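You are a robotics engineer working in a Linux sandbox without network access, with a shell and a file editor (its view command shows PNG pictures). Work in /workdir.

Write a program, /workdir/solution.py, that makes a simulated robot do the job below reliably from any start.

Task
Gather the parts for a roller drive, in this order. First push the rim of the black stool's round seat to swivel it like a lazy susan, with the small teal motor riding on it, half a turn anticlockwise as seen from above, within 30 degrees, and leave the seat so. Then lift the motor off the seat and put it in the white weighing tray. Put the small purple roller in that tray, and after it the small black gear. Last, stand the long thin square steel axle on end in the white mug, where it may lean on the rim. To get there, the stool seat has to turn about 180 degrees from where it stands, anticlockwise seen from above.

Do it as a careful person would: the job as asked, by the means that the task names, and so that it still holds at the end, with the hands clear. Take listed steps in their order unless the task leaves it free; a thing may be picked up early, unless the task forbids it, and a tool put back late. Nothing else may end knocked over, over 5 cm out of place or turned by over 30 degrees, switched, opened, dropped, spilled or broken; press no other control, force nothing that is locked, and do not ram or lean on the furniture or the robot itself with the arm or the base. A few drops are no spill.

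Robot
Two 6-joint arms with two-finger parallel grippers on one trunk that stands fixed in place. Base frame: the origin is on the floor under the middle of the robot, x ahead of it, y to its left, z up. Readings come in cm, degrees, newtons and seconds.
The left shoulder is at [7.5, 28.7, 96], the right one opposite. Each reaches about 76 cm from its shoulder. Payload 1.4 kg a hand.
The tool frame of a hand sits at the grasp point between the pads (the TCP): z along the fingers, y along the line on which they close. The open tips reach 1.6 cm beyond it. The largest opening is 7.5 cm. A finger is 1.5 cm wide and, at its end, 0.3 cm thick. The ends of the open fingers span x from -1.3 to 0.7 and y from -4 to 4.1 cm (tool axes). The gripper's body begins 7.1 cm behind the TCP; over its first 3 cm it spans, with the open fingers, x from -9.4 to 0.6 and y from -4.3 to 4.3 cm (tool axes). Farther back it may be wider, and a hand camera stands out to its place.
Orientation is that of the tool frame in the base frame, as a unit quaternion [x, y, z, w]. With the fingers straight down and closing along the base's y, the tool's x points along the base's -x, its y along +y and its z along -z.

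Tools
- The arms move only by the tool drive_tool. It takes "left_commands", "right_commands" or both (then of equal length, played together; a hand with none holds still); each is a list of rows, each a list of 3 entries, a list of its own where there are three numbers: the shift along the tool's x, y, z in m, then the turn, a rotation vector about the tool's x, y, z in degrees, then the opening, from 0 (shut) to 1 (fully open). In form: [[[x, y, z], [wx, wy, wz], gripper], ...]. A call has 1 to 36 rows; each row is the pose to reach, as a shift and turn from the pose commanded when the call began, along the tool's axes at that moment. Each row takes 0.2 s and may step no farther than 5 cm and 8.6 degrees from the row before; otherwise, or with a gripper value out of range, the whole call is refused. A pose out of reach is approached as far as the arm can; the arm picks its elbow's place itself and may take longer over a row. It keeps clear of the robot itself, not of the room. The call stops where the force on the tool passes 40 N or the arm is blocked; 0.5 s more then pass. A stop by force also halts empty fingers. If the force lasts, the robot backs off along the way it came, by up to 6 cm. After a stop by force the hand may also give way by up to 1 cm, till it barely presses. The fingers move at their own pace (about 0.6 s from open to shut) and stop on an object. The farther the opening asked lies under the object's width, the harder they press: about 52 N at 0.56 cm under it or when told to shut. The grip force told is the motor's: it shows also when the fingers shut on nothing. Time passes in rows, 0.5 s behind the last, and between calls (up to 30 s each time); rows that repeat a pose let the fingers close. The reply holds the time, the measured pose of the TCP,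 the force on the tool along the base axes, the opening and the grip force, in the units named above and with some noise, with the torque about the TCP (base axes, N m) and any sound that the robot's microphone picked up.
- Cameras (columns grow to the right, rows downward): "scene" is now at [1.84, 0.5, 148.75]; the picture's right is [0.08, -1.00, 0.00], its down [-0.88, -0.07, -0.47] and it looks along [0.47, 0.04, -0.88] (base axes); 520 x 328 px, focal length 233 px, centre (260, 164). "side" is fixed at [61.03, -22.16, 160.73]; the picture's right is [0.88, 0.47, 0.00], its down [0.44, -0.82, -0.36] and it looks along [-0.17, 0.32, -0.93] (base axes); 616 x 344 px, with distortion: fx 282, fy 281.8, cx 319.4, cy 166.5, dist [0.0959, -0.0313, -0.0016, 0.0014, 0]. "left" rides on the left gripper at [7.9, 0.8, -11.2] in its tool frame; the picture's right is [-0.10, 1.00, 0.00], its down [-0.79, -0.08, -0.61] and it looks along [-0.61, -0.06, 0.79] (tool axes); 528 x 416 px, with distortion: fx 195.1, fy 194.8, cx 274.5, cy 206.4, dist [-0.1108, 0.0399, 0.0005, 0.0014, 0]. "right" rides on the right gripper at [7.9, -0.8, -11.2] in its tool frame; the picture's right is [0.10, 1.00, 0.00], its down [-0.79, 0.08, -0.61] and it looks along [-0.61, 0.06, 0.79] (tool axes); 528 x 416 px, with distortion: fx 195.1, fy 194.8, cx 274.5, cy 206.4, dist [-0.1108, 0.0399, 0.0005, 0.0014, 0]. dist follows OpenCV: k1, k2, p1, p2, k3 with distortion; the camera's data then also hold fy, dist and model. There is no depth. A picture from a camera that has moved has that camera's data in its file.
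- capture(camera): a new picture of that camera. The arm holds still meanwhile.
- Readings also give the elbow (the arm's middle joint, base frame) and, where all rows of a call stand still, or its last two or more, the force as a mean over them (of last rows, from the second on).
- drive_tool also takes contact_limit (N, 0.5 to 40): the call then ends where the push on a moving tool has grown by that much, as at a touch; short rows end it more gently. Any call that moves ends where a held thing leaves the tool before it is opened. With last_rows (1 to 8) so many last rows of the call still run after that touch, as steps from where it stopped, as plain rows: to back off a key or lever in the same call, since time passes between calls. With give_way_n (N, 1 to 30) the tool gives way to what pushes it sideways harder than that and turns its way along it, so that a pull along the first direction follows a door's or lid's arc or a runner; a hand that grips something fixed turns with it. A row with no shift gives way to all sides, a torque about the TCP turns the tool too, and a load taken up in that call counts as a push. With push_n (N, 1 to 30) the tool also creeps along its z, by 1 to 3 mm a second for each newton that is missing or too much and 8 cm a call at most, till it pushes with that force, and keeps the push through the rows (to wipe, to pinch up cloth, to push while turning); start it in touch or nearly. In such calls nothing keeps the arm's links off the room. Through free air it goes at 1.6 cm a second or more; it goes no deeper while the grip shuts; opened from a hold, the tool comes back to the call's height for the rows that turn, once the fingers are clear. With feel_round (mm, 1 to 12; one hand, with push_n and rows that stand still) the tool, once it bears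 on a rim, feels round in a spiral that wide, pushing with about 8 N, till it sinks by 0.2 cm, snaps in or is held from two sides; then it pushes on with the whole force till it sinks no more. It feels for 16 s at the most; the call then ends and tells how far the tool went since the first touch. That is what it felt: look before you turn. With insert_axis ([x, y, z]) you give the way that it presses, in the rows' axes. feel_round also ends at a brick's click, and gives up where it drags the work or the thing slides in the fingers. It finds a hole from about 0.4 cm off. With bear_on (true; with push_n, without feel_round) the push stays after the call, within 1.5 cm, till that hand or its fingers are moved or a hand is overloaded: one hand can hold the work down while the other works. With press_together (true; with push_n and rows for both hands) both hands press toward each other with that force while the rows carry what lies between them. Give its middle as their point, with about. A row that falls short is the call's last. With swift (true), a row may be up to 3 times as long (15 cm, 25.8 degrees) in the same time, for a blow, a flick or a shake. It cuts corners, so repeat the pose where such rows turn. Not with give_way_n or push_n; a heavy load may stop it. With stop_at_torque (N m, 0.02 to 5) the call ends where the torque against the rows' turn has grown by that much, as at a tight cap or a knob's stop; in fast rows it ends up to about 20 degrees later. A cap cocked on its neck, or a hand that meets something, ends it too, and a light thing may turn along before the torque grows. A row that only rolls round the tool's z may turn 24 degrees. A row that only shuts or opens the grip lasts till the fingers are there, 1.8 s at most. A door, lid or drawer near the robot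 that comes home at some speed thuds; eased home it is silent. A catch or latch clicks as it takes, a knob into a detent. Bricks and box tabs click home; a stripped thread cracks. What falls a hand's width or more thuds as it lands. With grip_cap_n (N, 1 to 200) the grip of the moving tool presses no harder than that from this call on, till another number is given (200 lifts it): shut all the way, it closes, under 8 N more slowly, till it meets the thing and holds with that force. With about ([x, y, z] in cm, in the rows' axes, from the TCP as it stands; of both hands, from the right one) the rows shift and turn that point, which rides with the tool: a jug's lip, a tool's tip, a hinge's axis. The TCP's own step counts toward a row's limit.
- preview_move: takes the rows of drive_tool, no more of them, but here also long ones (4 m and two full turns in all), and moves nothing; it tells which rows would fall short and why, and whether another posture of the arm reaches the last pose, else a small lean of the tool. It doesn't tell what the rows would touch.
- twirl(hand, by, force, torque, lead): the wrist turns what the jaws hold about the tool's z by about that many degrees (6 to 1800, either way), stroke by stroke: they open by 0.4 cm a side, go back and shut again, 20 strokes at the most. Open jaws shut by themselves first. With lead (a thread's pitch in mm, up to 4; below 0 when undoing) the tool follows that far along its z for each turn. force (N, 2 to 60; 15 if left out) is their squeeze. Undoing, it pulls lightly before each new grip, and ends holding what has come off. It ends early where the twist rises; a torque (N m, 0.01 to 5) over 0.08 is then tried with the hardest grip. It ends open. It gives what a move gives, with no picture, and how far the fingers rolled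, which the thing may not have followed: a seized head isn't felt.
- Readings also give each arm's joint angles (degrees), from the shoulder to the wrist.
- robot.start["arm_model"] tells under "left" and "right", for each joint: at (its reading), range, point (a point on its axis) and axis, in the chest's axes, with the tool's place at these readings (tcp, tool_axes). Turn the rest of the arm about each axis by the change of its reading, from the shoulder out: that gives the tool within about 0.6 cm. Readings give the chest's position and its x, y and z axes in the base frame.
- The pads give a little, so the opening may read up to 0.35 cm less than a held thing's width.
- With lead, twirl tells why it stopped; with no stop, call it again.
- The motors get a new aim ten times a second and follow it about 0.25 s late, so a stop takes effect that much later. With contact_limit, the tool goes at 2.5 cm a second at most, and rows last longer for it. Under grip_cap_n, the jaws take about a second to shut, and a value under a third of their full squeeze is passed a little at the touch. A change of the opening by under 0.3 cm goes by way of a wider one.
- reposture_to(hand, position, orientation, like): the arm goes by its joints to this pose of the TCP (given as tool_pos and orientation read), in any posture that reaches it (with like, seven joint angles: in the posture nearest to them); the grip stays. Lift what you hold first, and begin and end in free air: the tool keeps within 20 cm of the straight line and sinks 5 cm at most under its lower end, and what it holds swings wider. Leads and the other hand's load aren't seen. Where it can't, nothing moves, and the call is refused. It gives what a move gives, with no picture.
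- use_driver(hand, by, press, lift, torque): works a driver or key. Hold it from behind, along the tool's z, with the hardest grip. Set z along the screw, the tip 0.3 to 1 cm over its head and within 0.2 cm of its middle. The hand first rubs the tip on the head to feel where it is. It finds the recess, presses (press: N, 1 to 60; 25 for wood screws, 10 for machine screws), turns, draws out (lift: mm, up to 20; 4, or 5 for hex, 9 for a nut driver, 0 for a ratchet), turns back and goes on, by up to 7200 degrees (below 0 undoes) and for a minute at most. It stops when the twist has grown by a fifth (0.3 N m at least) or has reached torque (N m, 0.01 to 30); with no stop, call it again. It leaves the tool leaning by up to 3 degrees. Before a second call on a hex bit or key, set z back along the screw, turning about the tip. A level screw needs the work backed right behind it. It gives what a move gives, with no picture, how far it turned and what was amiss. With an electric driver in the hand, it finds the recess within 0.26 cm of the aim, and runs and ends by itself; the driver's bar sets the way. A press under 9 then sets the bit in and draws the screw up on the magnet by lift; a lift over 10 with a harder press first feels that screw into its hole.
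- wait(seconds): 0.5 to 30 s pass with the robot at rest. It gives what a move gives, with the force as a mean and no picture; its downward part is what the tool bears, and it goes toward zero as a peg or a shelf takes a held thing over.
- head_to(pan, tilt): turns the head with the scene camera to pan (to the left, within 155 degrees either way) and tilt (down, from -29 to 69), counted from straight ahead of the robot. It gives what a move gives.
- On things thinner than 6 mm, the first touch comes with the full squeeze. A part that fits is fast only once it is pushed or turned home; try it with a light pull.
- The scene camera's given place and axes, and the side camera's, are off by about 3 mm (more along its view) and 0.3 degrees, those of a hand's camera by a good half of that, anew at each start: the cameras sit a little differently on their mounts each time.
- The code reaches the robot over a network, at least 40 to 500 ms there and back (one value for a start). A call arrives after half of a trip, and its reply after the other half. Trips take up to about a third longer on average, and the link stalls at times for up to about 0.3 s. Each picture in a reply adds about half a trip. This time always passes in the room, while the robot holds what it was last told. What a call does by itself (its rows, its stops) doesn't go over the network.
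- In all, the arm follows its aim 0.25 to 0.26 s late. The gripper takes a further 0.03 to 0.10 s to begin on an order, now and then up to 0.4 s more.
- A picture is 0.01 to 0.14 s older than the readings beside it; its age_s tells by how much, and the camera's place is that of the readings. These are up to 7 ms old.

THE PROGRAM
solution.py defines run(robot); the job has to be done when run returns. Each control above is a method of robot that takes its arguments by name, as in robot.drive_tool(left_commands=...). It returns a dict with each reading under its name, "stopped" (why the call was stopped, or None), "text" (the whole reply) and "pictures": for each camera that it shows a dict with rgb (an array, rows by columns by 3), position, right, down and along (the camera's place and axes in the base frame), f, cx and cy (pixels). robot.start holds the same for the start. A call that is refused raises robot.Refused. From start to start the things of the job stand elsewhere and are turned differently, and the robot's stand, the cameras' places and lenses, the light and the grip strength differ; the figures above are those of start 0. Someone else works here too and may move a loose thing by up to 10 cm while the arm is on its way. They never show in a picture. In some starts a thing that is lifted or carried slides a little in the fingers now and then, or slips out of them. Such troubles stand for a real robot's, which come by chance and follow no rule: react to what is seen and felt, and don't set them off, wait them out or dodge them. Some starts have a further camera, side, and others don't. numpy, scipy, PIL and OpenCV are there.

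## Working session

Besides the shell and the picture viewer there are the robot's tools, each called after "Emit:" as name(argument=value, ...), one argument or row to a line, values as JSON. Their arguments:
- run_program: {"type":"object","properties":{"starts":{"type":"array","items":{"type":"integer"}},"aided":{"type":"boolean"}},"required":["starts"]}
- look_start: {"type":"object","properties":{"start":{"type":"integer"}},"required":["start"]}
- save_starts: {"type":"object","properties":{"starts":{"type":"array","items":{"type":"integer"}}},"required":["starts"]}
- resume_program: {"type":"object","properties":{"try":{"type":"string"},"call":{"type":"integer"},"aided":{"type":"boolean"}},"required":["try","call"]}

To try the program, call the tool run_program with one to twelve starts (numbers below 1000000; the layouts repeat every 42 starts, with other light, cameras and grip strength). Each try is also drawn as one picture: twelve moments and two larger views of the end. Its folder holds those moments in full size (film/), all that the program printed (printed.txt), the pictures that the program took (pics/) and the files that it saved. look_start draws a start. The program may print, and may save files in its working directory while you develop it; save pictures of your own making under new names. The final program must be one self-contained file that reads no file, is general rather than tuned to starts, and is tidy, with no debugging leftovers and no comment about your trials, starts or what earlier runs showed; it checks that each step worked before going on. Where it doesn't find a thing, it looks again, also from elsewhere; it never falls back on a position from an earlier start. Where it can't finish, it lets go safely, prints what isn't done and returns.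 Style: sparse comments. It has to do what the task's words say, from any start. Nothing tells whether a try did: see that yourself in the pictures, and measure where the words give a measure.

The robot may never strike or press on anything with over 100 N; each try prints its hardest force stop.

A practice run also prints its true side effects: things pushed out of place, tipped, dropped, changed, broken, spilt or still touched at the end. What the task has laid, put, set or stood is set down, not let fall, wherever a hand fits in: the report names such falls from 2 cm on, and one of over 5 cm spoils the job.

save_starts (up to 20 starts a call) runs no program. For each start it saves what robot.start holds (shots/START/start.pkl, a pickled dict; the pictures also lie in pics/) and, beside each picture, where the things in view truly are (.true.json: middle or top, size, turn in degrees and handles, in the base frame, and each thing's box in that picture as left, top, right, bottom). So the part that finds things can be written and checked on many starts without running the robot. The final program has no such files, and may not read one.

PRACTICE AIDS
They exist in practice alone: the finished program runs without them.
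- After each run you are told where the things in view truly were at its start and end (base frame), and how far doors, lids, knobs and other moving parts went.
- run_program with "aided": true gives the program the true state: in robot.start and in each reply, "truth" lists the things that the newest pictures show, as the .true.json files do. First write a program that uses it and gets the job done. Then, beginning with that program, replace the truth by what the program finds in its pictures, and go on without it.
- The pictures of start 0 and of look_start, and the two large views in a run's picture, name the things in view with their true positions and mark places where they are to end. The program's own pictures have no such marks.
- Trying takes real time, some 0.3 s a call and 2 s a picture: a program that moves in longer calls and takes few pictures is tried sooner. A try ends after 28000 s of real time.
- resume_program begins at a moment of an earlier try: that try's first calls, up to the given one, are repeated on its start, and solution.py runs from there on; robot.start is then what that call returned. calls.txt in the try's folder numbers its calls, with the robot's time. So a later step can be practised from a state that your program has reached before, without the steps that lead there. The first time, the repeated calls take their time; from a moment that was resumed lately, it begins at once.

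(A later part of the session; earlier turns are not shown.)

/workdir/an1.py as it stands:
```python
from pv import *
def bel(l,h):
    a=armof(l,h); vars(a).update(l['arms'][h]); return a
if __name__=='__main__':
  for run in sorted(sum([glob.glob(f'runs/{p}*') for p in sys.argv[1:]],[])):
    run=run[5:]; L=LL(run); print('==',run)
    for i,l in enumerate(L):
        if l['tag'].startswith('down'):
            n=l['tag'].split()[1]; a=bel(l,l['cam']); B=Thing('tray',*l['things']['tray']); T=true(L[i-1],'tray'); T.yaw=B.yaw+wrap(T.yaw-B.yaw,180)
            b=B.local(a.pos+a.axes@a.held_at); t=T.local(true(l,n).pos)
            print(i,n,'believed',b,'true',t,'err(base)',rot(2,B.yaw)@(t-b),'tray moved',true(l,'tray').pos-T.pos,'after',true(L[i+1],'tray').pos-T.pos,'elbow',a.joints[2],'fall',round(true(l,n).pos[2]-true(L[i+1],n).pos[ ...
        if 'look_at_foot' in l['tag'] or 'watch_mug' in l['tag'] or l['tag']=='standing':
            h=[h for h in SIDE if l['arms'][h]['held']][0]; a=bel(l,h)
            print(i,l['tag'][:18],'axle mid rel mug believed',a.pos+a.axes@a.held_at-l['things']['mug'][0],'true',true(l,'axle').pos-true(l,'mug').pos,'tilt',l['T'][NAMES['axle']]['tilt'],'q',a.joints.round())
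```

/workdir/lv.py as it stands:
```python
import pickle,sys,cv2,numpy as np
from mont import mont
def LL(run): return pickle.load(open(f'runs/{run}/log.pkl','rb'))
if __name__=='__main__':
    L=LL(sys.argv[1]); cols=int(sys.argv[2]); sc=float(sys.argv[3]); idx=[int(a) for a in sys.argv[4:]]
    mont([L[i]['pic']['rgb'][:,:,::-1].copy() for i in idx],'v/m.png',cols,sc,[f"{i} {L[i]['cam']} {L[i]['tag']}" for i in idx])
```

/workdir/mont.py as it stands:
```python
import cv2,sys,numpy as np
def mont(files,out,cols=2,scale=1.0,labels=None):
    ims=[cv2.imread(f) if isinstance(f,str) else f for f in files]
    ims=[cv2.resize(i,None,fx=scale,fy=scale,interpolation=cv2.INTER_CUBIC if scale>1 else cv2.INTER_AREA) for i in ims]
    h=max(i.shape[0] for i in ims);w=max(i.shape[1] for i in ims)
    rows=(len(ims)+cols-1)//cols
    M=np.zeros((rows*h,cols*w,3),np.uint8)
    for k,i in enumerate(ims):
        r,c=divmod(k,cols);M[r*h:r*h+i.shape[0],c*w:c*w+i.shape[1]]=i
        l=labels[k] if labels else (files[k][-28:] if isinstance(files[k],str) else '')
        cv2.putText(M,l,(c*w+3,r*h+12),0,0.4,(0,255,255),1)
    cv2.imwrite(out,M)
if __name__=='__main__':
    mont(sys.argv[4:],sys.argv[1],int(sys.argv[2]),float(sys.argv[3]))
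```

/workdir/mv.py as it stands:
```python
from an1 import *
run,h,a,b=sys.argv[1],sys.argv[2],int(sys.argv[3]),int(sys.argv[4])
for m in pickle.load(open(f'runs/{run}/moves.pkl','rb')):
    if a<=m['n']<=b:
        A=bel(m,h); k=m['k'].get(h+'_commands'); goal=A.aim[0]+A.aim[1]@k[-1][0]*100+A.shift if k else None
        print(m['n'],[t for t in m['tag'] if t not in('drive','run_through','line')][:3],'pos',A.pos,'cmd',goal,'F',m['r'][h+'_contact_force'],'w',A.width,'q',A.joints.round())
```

```bash
cd /workdir; cut -c1-170 runs/013_start54/out.txt | grep -v "lower\|right tw\|^stroke\|spot motor" | head -60
```

```text
  spot tray [78.01  6.91 76.25] err [ 0.11 -0.59  0.05] -1 pic 1 call 6 
  spot mug [58.09 16.7  78.75] err [ 0.03 -0.37  0.05] 42 pic 1 call 6 
  spot axle [ 71.87 -25.47  74.3 ] err [-0.23 -0.47  0.  ] 0 pic 1 call 6 
  spot bottle [62.21 29.34 84.8 ] 0 pic 1 call 6
  spot roller [ 59.33 -14.3   75.  ] err [ 0.23 -0.5   0.  ] -0 pic 1 call 6 
  spot gear [60.02 -7.01 74.65] err [ 0.02 -0.41  0.05] 0 pic 1 call 6 
  left tw 0 112.5..162.5 touch 16.7 end 16.4 z 47.5 droop [-0.44  0.05 -0.4 ] F [-3.3, 8.0, 11.1] [-2.9, 3.9, 6.4]
  left tw 0 112.5..162.5 touch 16.4 end 16.1 z 48.2 droop [0. 0. 0.] F [-5.9, 9.2, 14.5] [-8.1, 5.3, 13.4]
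  left tw 0 115.0..157.5 touch 16.9 end 16.6 z 47.5 droop [-0.37  0.04 -0.43] F [-5.6, 8.4, 13.4] [-3.5, 4.4, 6.6]
pick motor left cost 5.0 way [-150.85   37.2    20.99   -0.12] q [-42. 101.  45.   1. -27.  67.]
  close motor left 0.69 shift [ 0.1  -0.08  0.28] skew [-2.1  0.6  0.4]
  close motor left 0.67 shift [ 0.13  0.11 -0.02] skew [ 0.1 -0.1  0.3]
  gripped motor w 3.97 obj [46.9, -12.7, 51.2] tilt 3 in read tool [ 0.94 -0.53  1.66] held_at None call 60 pic 9
  lifted motor w 3.84 obj [44.9, -8.4, 53.6] tilt 5 in read tool [ 0.87 -0.68  2.03] held_at [ 0.72 -0.    2.08] call 63 pic 10
tray plan motor cost 24.0 [-0.91  0.67  1.71 17.96  1.37 -2.72  3.01  3.08  3.56 -1.69] q [-19.  86.  30.  -9.   2.  -3.]
  face left [-8.59 48.43 -3.36 27.98] 2.4
  close tray left 0.48 shift [-0.7  -0.14  0.42] skew [-2.9 -2.  -1.2]
tray plan motor cost 27.3 [ 0.44  0.46  1.34 18.04  3.42 -8.55  3.71  3.28  3.74 -2.3 ] q [-19.  86.  30.  -5.   6.  -7.]
  close tray left 0.61 shift [-0.42 -0.28  0.28] skew [0.3 1.  0.7]
tray plan motor cost 27.7 [  0.67   0.41   1.09  18.73   2.35 -14.05   4.35   3.15   3.87  -2.39] q [-17.  87.  29.  -6.   3. -12.]
set at [-0.65 -0.   -0.09]
  down motor w 3.75 obj [76.8, 7.4, 78.1] tilt 38 in read tool [ 0.68 -0.4   1.22] held_at [ 0.72 -0.    2.08] call 84 pic 13
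  released motor w 4.56 obj [76.6, 7.4, 75.9] tilt 0 in read tool [5.75 0.22 4.22] held_at None call 88 pic 14
  face left [172.17 -38.86 -54.32  28.17] 2.3
  close tray left 0.82 shift [-0.66 -0.32  0.69] skew [-2.1 -1.5  0.4]
    in tray motor 0.52
  tray has motor err [0.13 0.02 0.  ] true local [ 0.92  0.93 -0.3 ] tilt 0
  spot roller [ 59.33 -14.29  75.  ] err [ 0.23 -0.49  0.  ] -0 pic 16 call 94 
pick roller left cost 1.2 way [-0.17 51.65  0.    0.  ] q [-40.  80.  39.   9.  -0.   0.]
  MOVED mug [-1.2   1.64 -0.3 ] 39.0 call 97
  MOVED bottle [1.  1.5 0. ] -8.0 call 97
  close roller left 0.69 shift [ 1.47 -0.18  0.56] skew [-1.8 -1.5  0.2]
  close roller left 0.74 shift [0.41 0.3  0.12] skew [-0.   0.8 -0.5]
  MOVED mug [ 5.29 -0.64 -0.6 ] 34.0 call 104
  gripped roller w 0.0 obj [59.1, -13.8, 75.0] tilt 0 in read tool [-36.37  18.41  -3.34] held_at None call 104 pic 19
Setback: the fingers missed the roller
  MOVED mug [ 1.85  0.94 -0.7 ] -2.0 call 108
  NOT SPOTTED mug False pic 20
  spot roller [ 59.33 -14.3   75.  ] err [ 0.23 -0.5   0.  ] -0 pic 20 call 108 
pick roller left cost 1.2 way [-0.31 51.77 -0.    0.  ] q [-40.  80.  40.   9.  -0.   0.]
  close roller left 0.59 shift [ 1.56 -5.13  1.3 ] skew [-6.5  0.   1.3]
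  spot roller [ 59.33 -14.29  75.  ] err [ 0.23 -0.49  0.  ] -0 pic 22 call 113 
Setback: the roller did not show where it was expected
  NOT SPOTTED mug False pic 23
  spot roller [ 59.32 -14.29  75.  ] err [ 0.22 -0.49  0.  ] -0 pic 23 call 117 
pick roller left cost 1.2 way [ 1.13 51.67 -0.01  0.  ] q [-40.  80.  39.   9.   1.  -1.]
  close roller left 0.53 shift [-0.5  0.1  0.1] skew [ 1.   4.1 -0.6]
  spot roller [ 59.31 -14.3   75.  ] err [ 0.21 -0.5   0.  ] -0 pic 25 call 121 
Setback: the roller did not show where it was expected
  spot roller [ 59.33 -14.29  75.  ] err [ 0.23 -0.49  0.  ] -0 pic 26 call 122 
pick roller left cost 1.2 way [ 0.04 51.62  0.17  0.  ] q [-40.  80.  39.   9.   0.   0.]
  close roller left 0.67 shift [-0.21 -3.82  0.42] skew [-8.4 -3.1  0.3]
  close roller left 0.47 shift [-0.24 -0.08  0.04] skew [-0.7  0.9 -1.6]
  spot roller [ 59.31 -14.28  75.  ] err [ 0.21 -0.48  0.  ] -0 pic 29 call 127 
Setback: the roller did not show where it was expected
  spot roller [ 59.32 -14.26  75.  ] err [ 0.22 -0.46  0.  ] -0 pic 30 call 128 
pick roller left cost 1.2 way [ 0.14 51.69 -0.01  0.  ] q [-40.  80.  40.   9.   0.  -0.]
  close roller left 0.41 shift [ 0.21 -0.52  0.63] skew [-2.3  0.8 -1.1]
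  spot roller [ 59.31 -14.3   75.  ] err [ 0.21 -0.5   0.  ] -0 pic 32 call 131 
Setback: the roller did not show where it was expected
```

```bash
cd /workdir && cut -c1-170 runs/013_start69/out.txt | grep -v "lower\|right tw\|^stroke\|spot motor" | sed -n '1,8p;/tray has roller/,$p' | head -50; tail -12 runs/013_start77/out.txt | cut -c1-170
```

```text
  spot tray [76.38  5.76 76.25] err [-0.12 -0.14  0.05] 1 pic 1 call 6 
  spot mug [62.97 11.02 78.75] err [-0.42 -0.01  0.05] -1 pic 1 call 6 
  spot axle [ 71.66 -19.91  74.3 ] err [-0.44  0.09  0.  ] 1 pic 1 call 6 
  NOT SPOTTED bottle True pic 1
  spot roller [61.02 -0.32 75.  ] err [ 0.02 -0.12  0.  ] 0 pic 1 call 6 
  spot gear [56.88 20.29 74.65] err [-0.22 -0.11  0.05] 0 pic 1 call 6 
  left tw 0 115.0..180.0 touch 16.7 end 16.5 z 47.4 droop [-0.4   0.06 -0.32] F [-4.5, 7.6, 12.3] [-3.4, 3.5, 5.8]
  left tw 0 115.0..180.0 touch 16.7 end 16.4 z 47.4 droop [-0.38 -0.02 -0.37] F [-5.9, 8.7, 13.4] [-4.4, 5.0, 7.5]
  tray has roller err [ 0.41 -0.18 -0.35] true local [ 4.12  2.14 -0.6 ] tilt 90
  spot gear [56.85 20.33 74.65] err [-0.25 -0.07  0.05] 0 pic 25 call 129 
pick gear left cost 0.0 way [-59.23  30.01  -0.01   0.  ] q [ -6.  59.  69.  38. -27.  61.]
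  MOVED gear [ 6.5 -2.5  0. ] 14.0 call 131
  close gear left 0.62 shift [-4.22 -0.35 -1.7 ] skew [ 3.6  2.9 -2.3]
  spot gear [63.33 17.76 74.65] err [-0.27 -0.14  0.05] 0 pic 27 call 133 
Setback: the gear did not show where it was expected
  spot gear [63.34 17.79 74.65] err [-0.26 -0.11  0.05] 0 pic 28 call 134 
pick gear left cost 2.4 way [-64.68  43.88   2.69   0.  ] q [ -4.  76.  39.  47. -41.  67.]
  SOUND 135 heard: thud
  close gear left 0.42 shift [ 2.19  4.39 -1.49] skew [1.3 0.6 1.7]
  spot gear [63.59 17.9  74.65] err [-0.01  0.    0.05] 0 pic 30 call 138 
Setback: the gear did not show where it was expected
  spot gear [63.6  17.87 74.65] err [-0.   -0.03  0.05] 0 pic 31 call 139 
pick gear left cost 2.7 way [-64.21  44.4    2.77   0.  ] q [ -3.  76.  39.  47. -41.  67.]
  close gear left 0.51 shift [-0.14  2.76  0.08] skew [-0.4 -2.3  3.3]
  spot gear [63.58 17.84 74.65] err [-0.02 -0.06  0.05] 0 pic 33 call 143 
Setback: the gear did not show where it was expected
  spot gear [63.59 17.85 74.65] err [-0.01 -0.05  0.05] 0 pic 34 call 144 
pick gear left cost 2.7 way [-64.08  44.29   2.65   0.  ] q [ -3.  76.  39.  47. -41.  67.]
  close gear left 0.44 shift [3.46 0.37 2.19] skew [-3.4 -3.7 -2.2]
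  spot gear [63.57 17.84 74.65] err [-0.03 -0.06  0.05] 0 pic 36 call 148 
Setback: the gear did not show where it was expected
  spot gear [63.58 17.84 74.65] err [-0.02 -0.06  0.05] 0 pic 37 call 149 
pick gear left cost 2.7 way [-64.38  44.76   2.75   0.  ] q [ -3.  76.  39.  47. -42.  67.]
  STOP 150 stopped in row 23 (left hand): the force on the tool passed its limit at 40 N (the readings are from after the stop); the commanded pose is now the measured on
Setback: stopped in row 23 (left hand): the force on the tool passed its limit at 40 N (the readings are from after the stop); the commanded pose is now the measured one
  spot gear [63.56 17.85 74.65] err [-0.04 -0.05  0.05] 0 pic 38 call 152 
pick gear left cost 2.7 way [-64.02  44.41   2.57   0.  ] q [ -3.  76.  39.  47. -41.  67.]
  close gear left 0.43 shift [ 4.21 -1.48  0.49] skew [-1.2  0.9  2.9]
  close gear left 0.37 shift [ 0.32  0.47 -0.51] skew [-0.4 -0.3  3.2]
  MOVED gear [-0.6 -0.3  0. ] 5.0 call 158
  spot gear [62.74 17.43 74.65] err [-0.16 -0.07  0.05] 0 pic 41 call 158 
Setback: the gear did not show where it was expected
  spot gear [62.74 17.42 74.65] err [-0.16 -0.08  0.05] 0 pic 42 call 159 
pick gear left cost 2.0 way [-65.69  43.21   2.35   0.  ] q [ -4.  75.  39.  49. -41.  69.]
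  close gear left 0.36 shift [ 0.46 -0.9  -1.23] skew [ 1.  -1.5 -0.9]
  spot gear [62.69 17.34 74.65] err [-0.11 -0.06  0.05] 0 pic 44 call 163 
Setback: the gear did not show where it was expected
  spot gear [62.67 17.35 74.65] err [-0.13 -0.05  0.05] 0 pic 45 call 164 
pick gear left cost 2.0 way [-65.49  41.97   2.39   0.  ] q [ -5.  75.  39.  49. -39.  69.]
  close gear left 0.48 shift [ 3.44  3.98 -0.21] skew [-3.8 -1.9 -0.5]
    self.put_on_bench(self.holder())
    ~~~~~~~~~~~~~~~~~^^^^^^^^^^^^^^^
  File "solution.py", line 1553, in put_on_bench
    best, least = search(cost, [3.5, -45, -180], [20, 45, 180])
                  ~~~~~~^^^^^^^^^^^^^^^^^^^^^^^^^^^^^^^^^^^^^^^
  File "solution.py", line 297, in search
    costs = cost(*x.T)
  File "solution.py", line 1545, in cost
    toward = bearing(spot - BASE[taker])
                            ~~~~^^^^^^^
KeyError: None
cpu 49 calls 233 pics 50
```

```bash
cd /workdir && python3 mv.py 013_start54 left 84 104; python3 lv.py 013_start54 3 0.8 16 17 18; cp v/m.png v/m1.png; python3 lv.py 013_start69 3 0.9 1 26 29; python3 - <<'EOF'
import cv2,numpy as np
a,b=cv2.imread('/workdir/v/m1.png'),cv2.imread('/workdir/v/m.png')
w=max(a.shape[1],b.shape[1]); cv2.imwrite('/workdir/v/m.png',np.vstack([np.pad(x,((0,0),(0,w-x.shape[1]),(0,0))) for x in(a,b)]))
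EOF
sed -n '88,100p' runs/013_start54/calls.txt | cut -c1-250
```

```text
85 ['set_grip', 'release', 'let_go:motor'] pos [74.66  7.85 79.52] cmd [75.67  7.39 81.29] F [-2.6, -0.1, 0.2] w 4.56 q [-17.  86.  30.  -1.   3. -12.]
86 ['put_in_tray:motor', 'gather:motor'] pos [75.05  7.67 80.47] cmd [74.66  7.85 85.83] F [1.1, -0.6, 0.5] w 4.56 q [-17.  91.  21.   8.   4. -12.]
87 ['put_in_tray:motor', 'gather:motor'] pos [74.14  8.11 83.5 ] cmd [73.33  8.32 88.13] F [-9.0, 2.3, -2.0] w 4.56 q [-17.  76.  40.  -3.   3. -12.]
89 ['follow', 'travel', 'go'] pos [66.79  5.16 82.88] cmd [66.33  5.63 87.89] F [-2.5, 0.8, 0.4] w 4.96 q [-28.  80.  22.  46.  11. 105.]
90 ['follow', 'travel', 'go'] pos [67.09  5.95 83.36] cmd [66.48  6.57 88.17] F [1.8, -1.3, -0.5] w 4.96 q [-28.  80.  23.  47.  14. 110.]
92 ['follow', 'travel', 'park'] pos [67.97 14.25 90.58] cmd [ 35.82  48.   107.62] F [1.9, -0.2, -3.7] w 4.96 q [-21.  74.  21.  57.  15.  92.]
93 ['follow', 'travel', 'park'] pos [68.12 14.48 91.71] cmd [ 21.79  46.13 106.45] F [3.8, -0.9, -2.1] w 4.96 q [-21.  74.  21.  57.  15.  91.]
95 ['follow', 'travel', 'go'] pos [64.21 27.02 86.01] cmd [ 55.48 -10.59  79.66] F [-1.0, 2.5, 6.9] w 4.96 q [-11.  45.  89.   9.  17. 118.]
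96 ['follow', 'travel', 'go'] pos [60.37 27.06 79.31] cmd [ 55.92 -11.44  79.26] F [-8.0, 2.5, 3.8] w 4.96 q [-12.  48.  92.  14.  15. 117.]
98 ['settle', 'pick:roller', 'gather:roller'] pos [62.13 26.73 79.7 ] cmd [ 57.13 -12.45  77.61] F [-7.0, 2.8, 5.2] w 4.96 q [-12.  49.  90.  14.  14. 117.]
100 ['settle', 'pick:roller', 'gather:roller'] pos [62.54 27.02 79.77] cmd [ 57.13 -12.45  77.61] F [1.5, 0.2, 5.7] w 4.99 q [-11.  49.  91.  13.  14. 117.]
101 ['settle', 'pick:roller', 'gather:roller'] pos [64.11 26.62 79.66] cmd [ 58.63 -13.7   76.46] F [-7.1, 2.6, 11.9] w 5.02 q [-11.  51.  89.  11.  13. 117.]
102 ['lower', 'pick:roller', 'gather:roller'] pos [64.11 26.62 79.67] cmd [ 58.63 -13.7   75.26] F [-6.0, 1.1, 10.8] w 5.02 q [-11.  51.  89.  11.  13. 117.]
103 ['set_grip', 'pick:roller', 'gather:roller'] pos [65.73 26.58 81.03] cmd [ 58.63 -13.7   75.26] F [-1.4, 0.9, 10.0] w 0.0 q [-11.  51.  88.   7.  13. 118.]
88 200.6 s capture
89 206.6 s drive_tool
90 207.7 s drive_tool
91 208.0 s capture
92 211.0 s drive_tool
93 212.0 s drive_tool
94 212.2 s capture
95 215.8 s drive_tool
96 216.8 s drive_tool
97 217.0 s capture
98 218.3 s drive_tool
99 218.8 s capture
100 220.4 s drive_tool
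```

View /workdir/v/m.png

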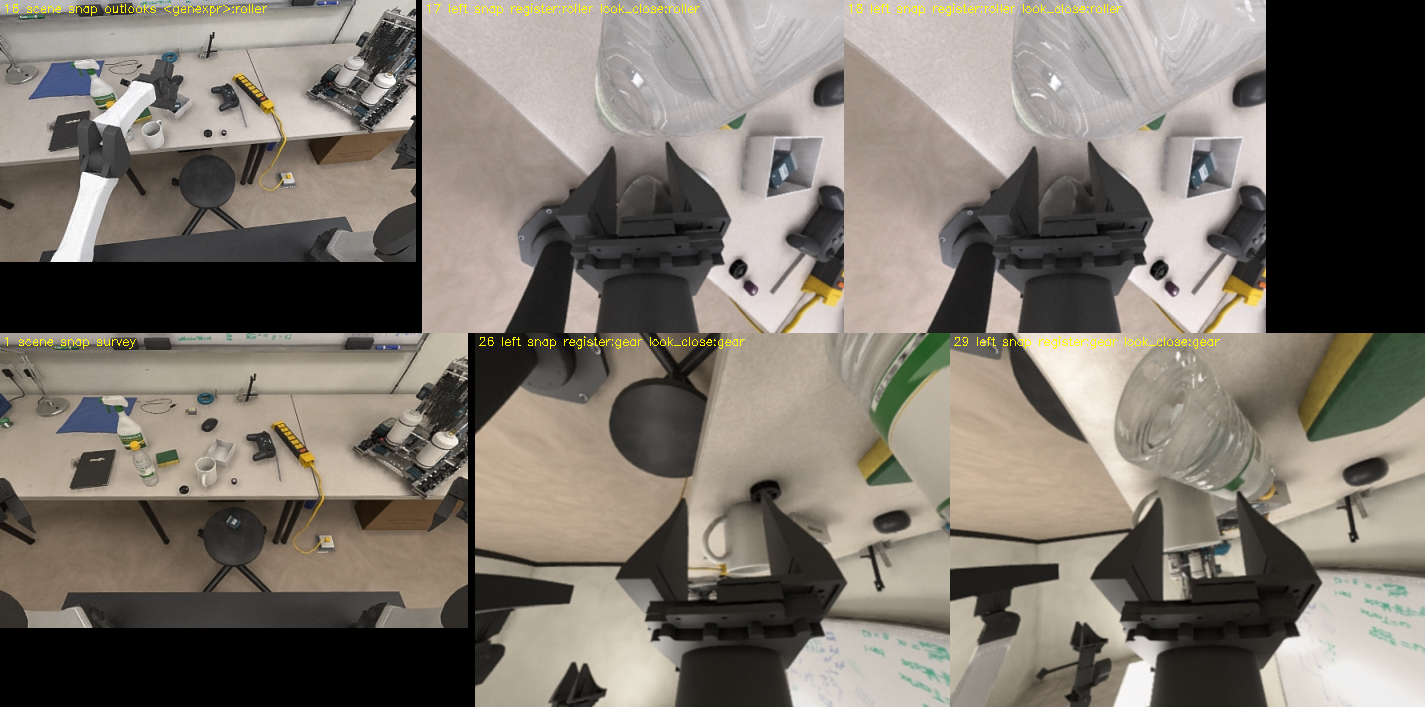

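```bash
cd /workdir && wc -l src/*.py && cat build.sh && cat src/a_geom.py src/b_world.py
```

```text
  133 src/a_geom.py
  171 src/b_world.py
   46 src/c_look.py
  198 src/c_spot.py
  252 src/c_view.py
  158 src/d_arm.py
  155 src/e_room.py
  168 src/f_eyes.py
  507 src/g_job.py
   67 src/x_aided.py
   30 src/x_dev.py
   12 src/x_exp.py
   66 src/x_spy.py
    4 src/z_run.py
 1967 total
#!/bin/bash
cd /workdir
S="src/a_geom.py src/b_world.py src/c_view.py src/c_look.py src/c_spot.py src/d_arm.py src/e_room.py src/f_eyes.py src/g_job.py"
if [ "$1" = final ]; then cat $S src/z_run.py | grep -v '# DEBUG$' > solution.py; else cat $S src/x_spy.py > solution.py; fi
python3 -c "import ast,sys; ast.parse(open('solution.py').read())" && wc solution.py; python3 -m pyflakes solution.py 2>/dev/null | head -20
"""Swivels the stool seat, puts motor, roller and gear in the tray and stands the axle in the mug.

Lengths are in cm and angles in degrees, in the base frame unless said otherwise.
"""
import contextlib
import copy
import functools

import cv2
import numpy as np
from scipy import ndimage
from scipy.spatial.transform import Rotation

UP = np.array([0.0, 0.0, 1.0])


def unit(v):
    v = np.asarray(v, float)
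    return v / np.maximum(np.linalg.norm(v, axis=-1, keepdims=True), 1e-9)


def norm(v):
    return np.linalg.norm(v, axis=-1)


def hinge(x):
    return np.maximum(x, 0)


def wrap(angle, period=360.0):
    return (angle + period / 2) % period - period / 2


def heading(angle):
    a = np.radians(angle)
    return np.stack([np.cos(a), np.sin(a), np.zeros_like(a)], -1)


def bearing(v):
    return np.degrees(np.arctan2(v[..., 1], v[..., 0]))


def at_height(p, z):
    p = np.array(p, float)
    p[..., 2] = z
    return p


def rot(axis, angle):
    """Rotation matrices about the x (0), y (1) or z (2) axis."""
    a = np.radians(np.asarray(angle, float))
    m = np.zeros(a.shape + (3, 3))
    i, j = (axis + 1) % 3, (axis + 2) % 3
    m[..., axis, axis] = 1
    m[..., i, i] = m[..., j, j] = np.cos(a)
    m[..., j, i] = np.sin(a)
    m[..., i, j] = -np.sin(a)
    return m


def rotvec(m):
    return Rotation.from_matrix(m).as_rotvec(degrees=True)


def turn(v):
    return Rotation.from_rotvec(v, degrees=True).as_matrix()


def combos(*values):
    return [g.ravel() for g in np.meshgrid(*[np.asarray(v, float) for v in values], indexing="ij")]


# Kinematics. Joints, alike for both arms: yaw, shoulder, elbow, wrist pitch, wrist yaw, roll.
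SIDE = {"left": 1.0, "right": -1.0}
BASE = {hand: np.array([6.0, 30.0 * s, 96.0]) for hand, s in SIDE.items()}
SHOULDER_OUT, UPPER_ARM, FOREARM, ELBOW_BEND, WRIST_LINK = 2.0, 26.4, 25.224, 13.76, 7.4
WRIST_TO_TCP = np.array([4.4, 0.0, 16.63])
TOOL_AHEAD = rot(1, 90)
# Near a straight elbow the readings of pose and force cannot be trusted.
SURE_ELBOW = 45.0
JOINT_LOW = np.array([-140.0, -88, 28, -88, -80, -118])
JOINT_HIGH = np.array([140.0, 118, 175, 88, 80, 118])
STRETCHED = np.cos(np.radians(JOINT_LOW[2] - ELBOW_BEND))


def links(hand, q):
    """Origin and axes of upper arm, forearm, wrist link and tool."""
    q = np.asarray(q, float)
    yaw = rot(2, q[..., 0])
    shoulder = BASE[hand] + SHOULDER_OUT * yaw[..., 0]
    upper = yaw @ rot(1, q[..., 1] - 90)
    elbow = shoulder + UPPER_ARM * upper[..., 0]
    fore = upper @ rot(1, q[..., 2] - ELBOW_BEND)
    wrist = elbow + FOREARM * fore[..., 0]
    link = fore @ rot(1, q[..., 3] + ELBOW_BEND)
    tool = link @ rot(2, q[..., 4]) @ rot(0, q[..., 5]) @ TOOL_AHEAD
    tcp = wrist + WRIST_LINK * link[..., 0] + tool @ WRIST_TO_TCP
    return (shoulder, upper), (elbow, fore), (wrist, link), (tcp, tool)


def tool_pose(hand, q):
    return links(hand, q)[3]


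def solve_joints(hand, p, axes):
    """Joints for tool poses, and their least distance from a limit (negative: out of reach)."""
    w = p - axes @ WRIST_TO_TCP - BASE[hand]
    yaw = bearing(w)
    m = rot(2, -yaw) @ axes @ TOOL_AHEAD.T
    pitch = np.arctan2(-m[..., 2, 0], m[..., 0, 0])
    side = np.degrees(np.arcsin(np.clip(m[..., 1, 0], -1, 1)))
    roll = np.degrees(np.arctan2(-m[..., 1, 2], m[..., 1, 1]))
    out = norm(w[..., :2]) - SHOULDER_OUT - WRIST_LINK * np.cos(pitch)
    high = w[..., 2] + WRIST_LINK * np.sin(pitch)
    cos = (out ** 2 + high ** 2 - UPPER_ARM ** 2 - FOREARM ** 2) / (2 * UPPER_ARM * FOREARM)
    bend = np.arccos(np.clip(cos, -1, STRETCHED))
    shoulder = np.degrees(np.arctan2(out, high) - np.arctan2(FOREARM * np.sin(bend), UPPER_ARM + FOREARM * np.cos(bend)))
    elbow = np.degrees(bend) + ELBOW_BEND
    q = np.stack([yaw, shoulder, elbow, wrap(np.degrees(pitch) + 90 - shoulder - elbow), side, roll], -1)
    slack = np.minimum((q - JOINT_LOW) * [1, 1, 2, 1, 1, 1], JOINT_HIGH - q).min(-1)
    return q, slack - 100 * hinge(cos - STRETCHED)


def hand_axes(yaw, tilt=0.0, lean=0.0):
    """Fingers down, camera behind as seen along yaw; tilt swings the fingers forward, lean to the left."""
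    return rot(2, yaw) @ rot(0, lean) @ rot(1, 180 - np.asarray(tilt, float))


def wrist_axes(hand, p, pitch, swing, roll):
    """Tool axes near p with the wrist link pitched down, and the wrist swung and rolled."""
    return rot(2, bearing(p - BASE[hand])) @ rot(1, pitch) @ rot(2, swing) @ rot(0, roll) @ TOOL_AHEAD


# The arm as spheres (x, y, z, radius) in the frames of its links. Fingers count y from their pad.
FINGER = np.array([(x, y, z, radius) for front, back, y, z, radius in [
    (0.45, -1.0, 0.15, 1.4, 0.2), (0.4, -1.25, 0.2, 0.7, 0.28), (0.3, -1.5, 0.3, 0, 0.35), (0.2, -1.8, 0.4, -0.7, 0.45),
    (0.1, -2.2, 0.5, -1.6, 0.57), (-0.1, -2.9, 0.7, -2.8, 0.8), (-0.3, -4.2, 0.9, -4.4, 1.0), (-0.6, -4.4, 1.3, -6.5, 1.4)]
    for x in (front, back)] + [(-8.0, 1.3, -6.8, 1.3)])
PALM = np.array([(x, y, -8.6, 1.8) for x in (-1.0, -4.4, -7.8) for y in (-3, 0, 3)]
                + [(-4.4, 0, -11.5, 3.4), (-4.4, 0, -16.5, 3.6), (-8.0, 0, -10.5, 2.0),
                   (1.0, 0, -12.4, 1.0), (3.5, 0, -12.4, 1.0), (6.0, 0, -12.4, 1.2),
                   (8.5, 0.8, -12.0, 1.35), (8.5, -0.8, -12.0, 1.35)])
ARM_LINKS = (np.array([(x, 0, 0, 3.8) for x in (10, 15, 20)] + [(26.4, 0, 0, 4.5)]),
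             np.array([(1.4 + 23.8 * t, 0, 5.8 * (1 - t), 3.8) for t in (0, 0.17, 0.34, 0.5, 0.67, 0.84)]),
             np.array([(0, 0, 0, 4.6), (7.4, 0, 4.2, 3.7), (7.4, 0, 6.8, 3.7), (4.8, 0, 6.8, 3.2)]))
FINGERS = 2 * len(FINGER)
FULL_OPEN = 7.5

BENCH_Z, BENCH_THICK = 74.0, 3.0
SEAT_Z, SEAT_RADIUS = 49.5, 15.0
MOTOR = np.array([6.2, 3.9, 3.3])
TRAY, TRAY_WALL, TRAY_FLOOR = np.array([12.5, 9.5, 4.5]), 0.35, 0.3
MUG_FLOOR = 0.7
AXLE_LENGTH = 20.1
OBLONGS = {"motor": MOTOR, "tray": TRAY, "axle": [AXLE_LENGTH, 0.6, 0.6]}
RADIUS = {"roller": 1.25, "gear": 2.0, "mug": 3.9, "bottle": 3.3}
CLUTTER_HEIGHT = 5.0
PARTS, TALL = ("motor", "roller", "gear"), ("mug", "bottle")
GRIP_WIDTH = {"motor": 3.9, "roller": 2.5, "gear": 3.95, "axle": 0.6}
HEIGHT = {"motor": 3.3, "roller": 2.0, "gear": 1.3, "axle": 0.6, "tray": 4.5, "mug": 9.5, "bottle": 21.6}
BODY = {"motor": np.c_[np.transpose(combos([-2.7, -1.35, 0, 1.35, 2.7], [-1.55, 0, 1.55], [-1.25, 1.25])), [0.4] * 30],
        "roller": np.c_[0.3 * heading(np.arange(0.0, 360, 90)), [1.0] * 4],
        "gear": np.c_[1.4 * heading(np.arange(0.0, 360, 36)), [0.65] * 10],
        "axle": np.c_[np.outer(np.linspace(-9.7, 9.7, 15), [1, 0, 0]), [0.35] * 15]}


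def arm_spheres(hand, q, width, load=None, tool=None):
    """Centres and radii of the spheres: fingers first, the load (given in the tool frame) last."""
    frames = links(hand, q)
    tool = tool or frames[3]
    finger = FINGER + [0, width / 2, 0, 0]
    parts = [(np.vstack([finger, finger * [1, -1, 1, 1], PALM]), tool)] + list(zip(ARM_LINKS, frames))
    if load is not None:
        parts.append((load, tool))
    centres = [o[..., None, :] + s[:, :3] @ np.swapaxes(axes, -1, -2) for s, (o, axes) in parts]
    return np.concatenate(centres, -2), np.concatenate([s[:, 3] for s, _ in parts])


# Solids are functions that give the signed distance of points.
def outside(*excess):
    return np.sqrt(sum(np.maximum(e, 0) ** 2 for e in excess)) + np.minimum(np.maximum.reduce(excess), 0)


def box(centre, size, yaw=0.0):
    def distance(p):
        d = np.abs((p - centre) @ rot(2, yaw)) - np.asarray(size) / 2
        return outside(d[..., 0], d[..., 1], d[..., 2])
    return distance


def cylinder(centre, radius, low, high):
    def distance(p):
        radial = np.hypot(p[..., 0] - centre[0], p[..., 1] - centre[1])
        return outside(radial - radius, np.abs(p[..., 2] - (low + high) / 2) - (high - low) / 2)
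    return distance


def balls(centres, radii):
    def distance(p):
        square = (p ** 2).sum(-1)[..., None] - 2 * p @ centres.T + (centres ** 2).sum(-1)
        return (np.sqrt(np.maximum(square, 0)) - radii).min(-1)
    return distance


class Thing:
    """A thing's middle and turn."""

    def __init__(self, name, pos, yaw=0.0):
        self.name, self.pos, self.yaw = name, np.array(pos, float), float(yaw)

    def place(self, local):
        return self.pos + np.asarray(local) @ rot(2, self.yaw).T

    def local(self, p):
        return (p - self.pos) @ rot(2, self.yaw)

    def swung(self, pivot, angle, shift=0.0):
        return Thing(self.name, pivot + rot(2, angle) @ (self.pos - pivot) + shift, self.yaw + angle)

    def corners(self, spare=0.0):
        if self.name in OBLONGS:
            flat = np.transpose(combos([-1, 1], [-1, 1], [0])) * (np.array(OBLONGS[self.name]) / 2 + spare)
        else:
            flat = heading(np.arange(0.0, 360, 30)) * (RADIUS[self.name] + spare)
        return self.place(np.vstack([flat + k * (HEIGHT[self.name] / 2 + spare) * UP for k in (-1, 1)]))

    def distance(self, p):
        half = HEIGHT[self.name] / 2
        if self.name == "tray":
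            x, y, z = np.moveaxis(np.abs(self.local(p)) - TRAY / 2, -1, 0)
            return outside(np.abs(outside(x, y) + TRAY_WALL / 2) - TRAY_WALL / 2, z)
        if self.name in OBLONGS:
            return box(self.pos, OBLONGS[self.name], self.yaw)(p)
        d = cylinder(self.pos, RADIUS[self.name], self.pos[2] - half, self.pos[2] + half)(p)
        if self.name == "mug":
            d = np.minimum(d, box(self.place([5.7, 0, 0.5]), [4, 2, 7], self.yaw)(p))
        return d


TRUNK = [box([3.0, 0, 86.8], [25.2, 82, 5]), cylinder([0, 0], 6.0, 0, 160)]


def gaps(solids, centres, radii):
    return np.minimum.reduce([solid(centres) for solid in solids]) - radii


def plan_path(start, goal, clearance, margin=2.5):
    """Joint waypoints that keep the margin, or near the two ends as much of it as these have."""
    weight = np.array([0.9, 0.9, 0.7, 0.45, 0.35, 0.25])
    ends = np.array([start, goal], float)
    at_ends = clearance(ends) - 0.3

    def length(a, b):
        return norm((a - b) * weight)

    def free(a, b):
        q = np.linspace(a, b, int(length(a, b) / 1.2) + 2)
        need = np.minimum((at_ends + 0.1 * length(q[:, None], ends)).min(1), margin)
        return bool((clearance(q) >= need).all())

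    if free(*ends):
        return list(ends)
    rng = np.random.default_rng(0)
    trees = [[[ends[0]]], [[ends[1]]]]
    for step in range(3000):
        mine, other = trees[step % 2], trees[1 - step % 2]
        around = ends[0] + rng.random() * (ends[1] - ends[0])
        aim = np.clip(around + rng.normal(0, rng.choice([15, 40]), 6), JOINT_LOW + 4, JOINT_HIGH - 4)
        aim[2] = max(aim[2], SURE_ELBOW)
        branch = mine[np.argmin(length(np.array([b[-1] for b in mine]), aim))]
        aim = branch[-1] + (aim - branch[-1]) * min(1, rng.choice([8, 25]) / max(length(branch[-1], aim), 1e-6))
        if not free(branch[-1], aim):
            continue
        mine.append(branch + [aim])
        facing = other[np.argmin(length(np.array([b[-1] for b in other]), aim))]
        if free(aim, facing[-1]):
            path = (mine[-1] + facing[::-1])[::-1 if step % 2 else 1]
            break
    else:
        return None
    for _ in range(60):
        i, j = sorted(rng.choice(len(path) - 1, 2, replace=False))
        a, b = (path[k] + rng.random() * (path[k + 1] - path[k]) for k in (i, j))
        if free(a, b):
            path = path[:i + 1] + [a, b] + path[j + 1:]
    return path


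def search(cost, low, high, count=700, rounds=8, like=None, leeway=0):
    """Arguments between low and high, and within the leeway of earlier ones, with the least cost; and that cost."""
    rng = np.random.default_rng(0)
    low, high = np.array(low, float), np.array(high, float)
    if like is not None:
        low, high, count = np.maximum(low, like - leeway), np.minimum(high, like + leeway), count // 2
    x = rng.uniform(low, high, (6 * count, len(low)))
    for k in range(rounds):
        costs = cost(*x.T)
        elite = x[np.argsort(costs)[:count // 20]]
        spread = (high - low) * 0.1 * 0.05 ** (k / (rounds - 1))
        x = elite[rng.integers(len(elite), size=count)] + rng.normal(size=(count, len(low))) * spread
        x = np.vstack([elite, np.clip(x, low, high)])
    return elite[0], float(costs.min())
```

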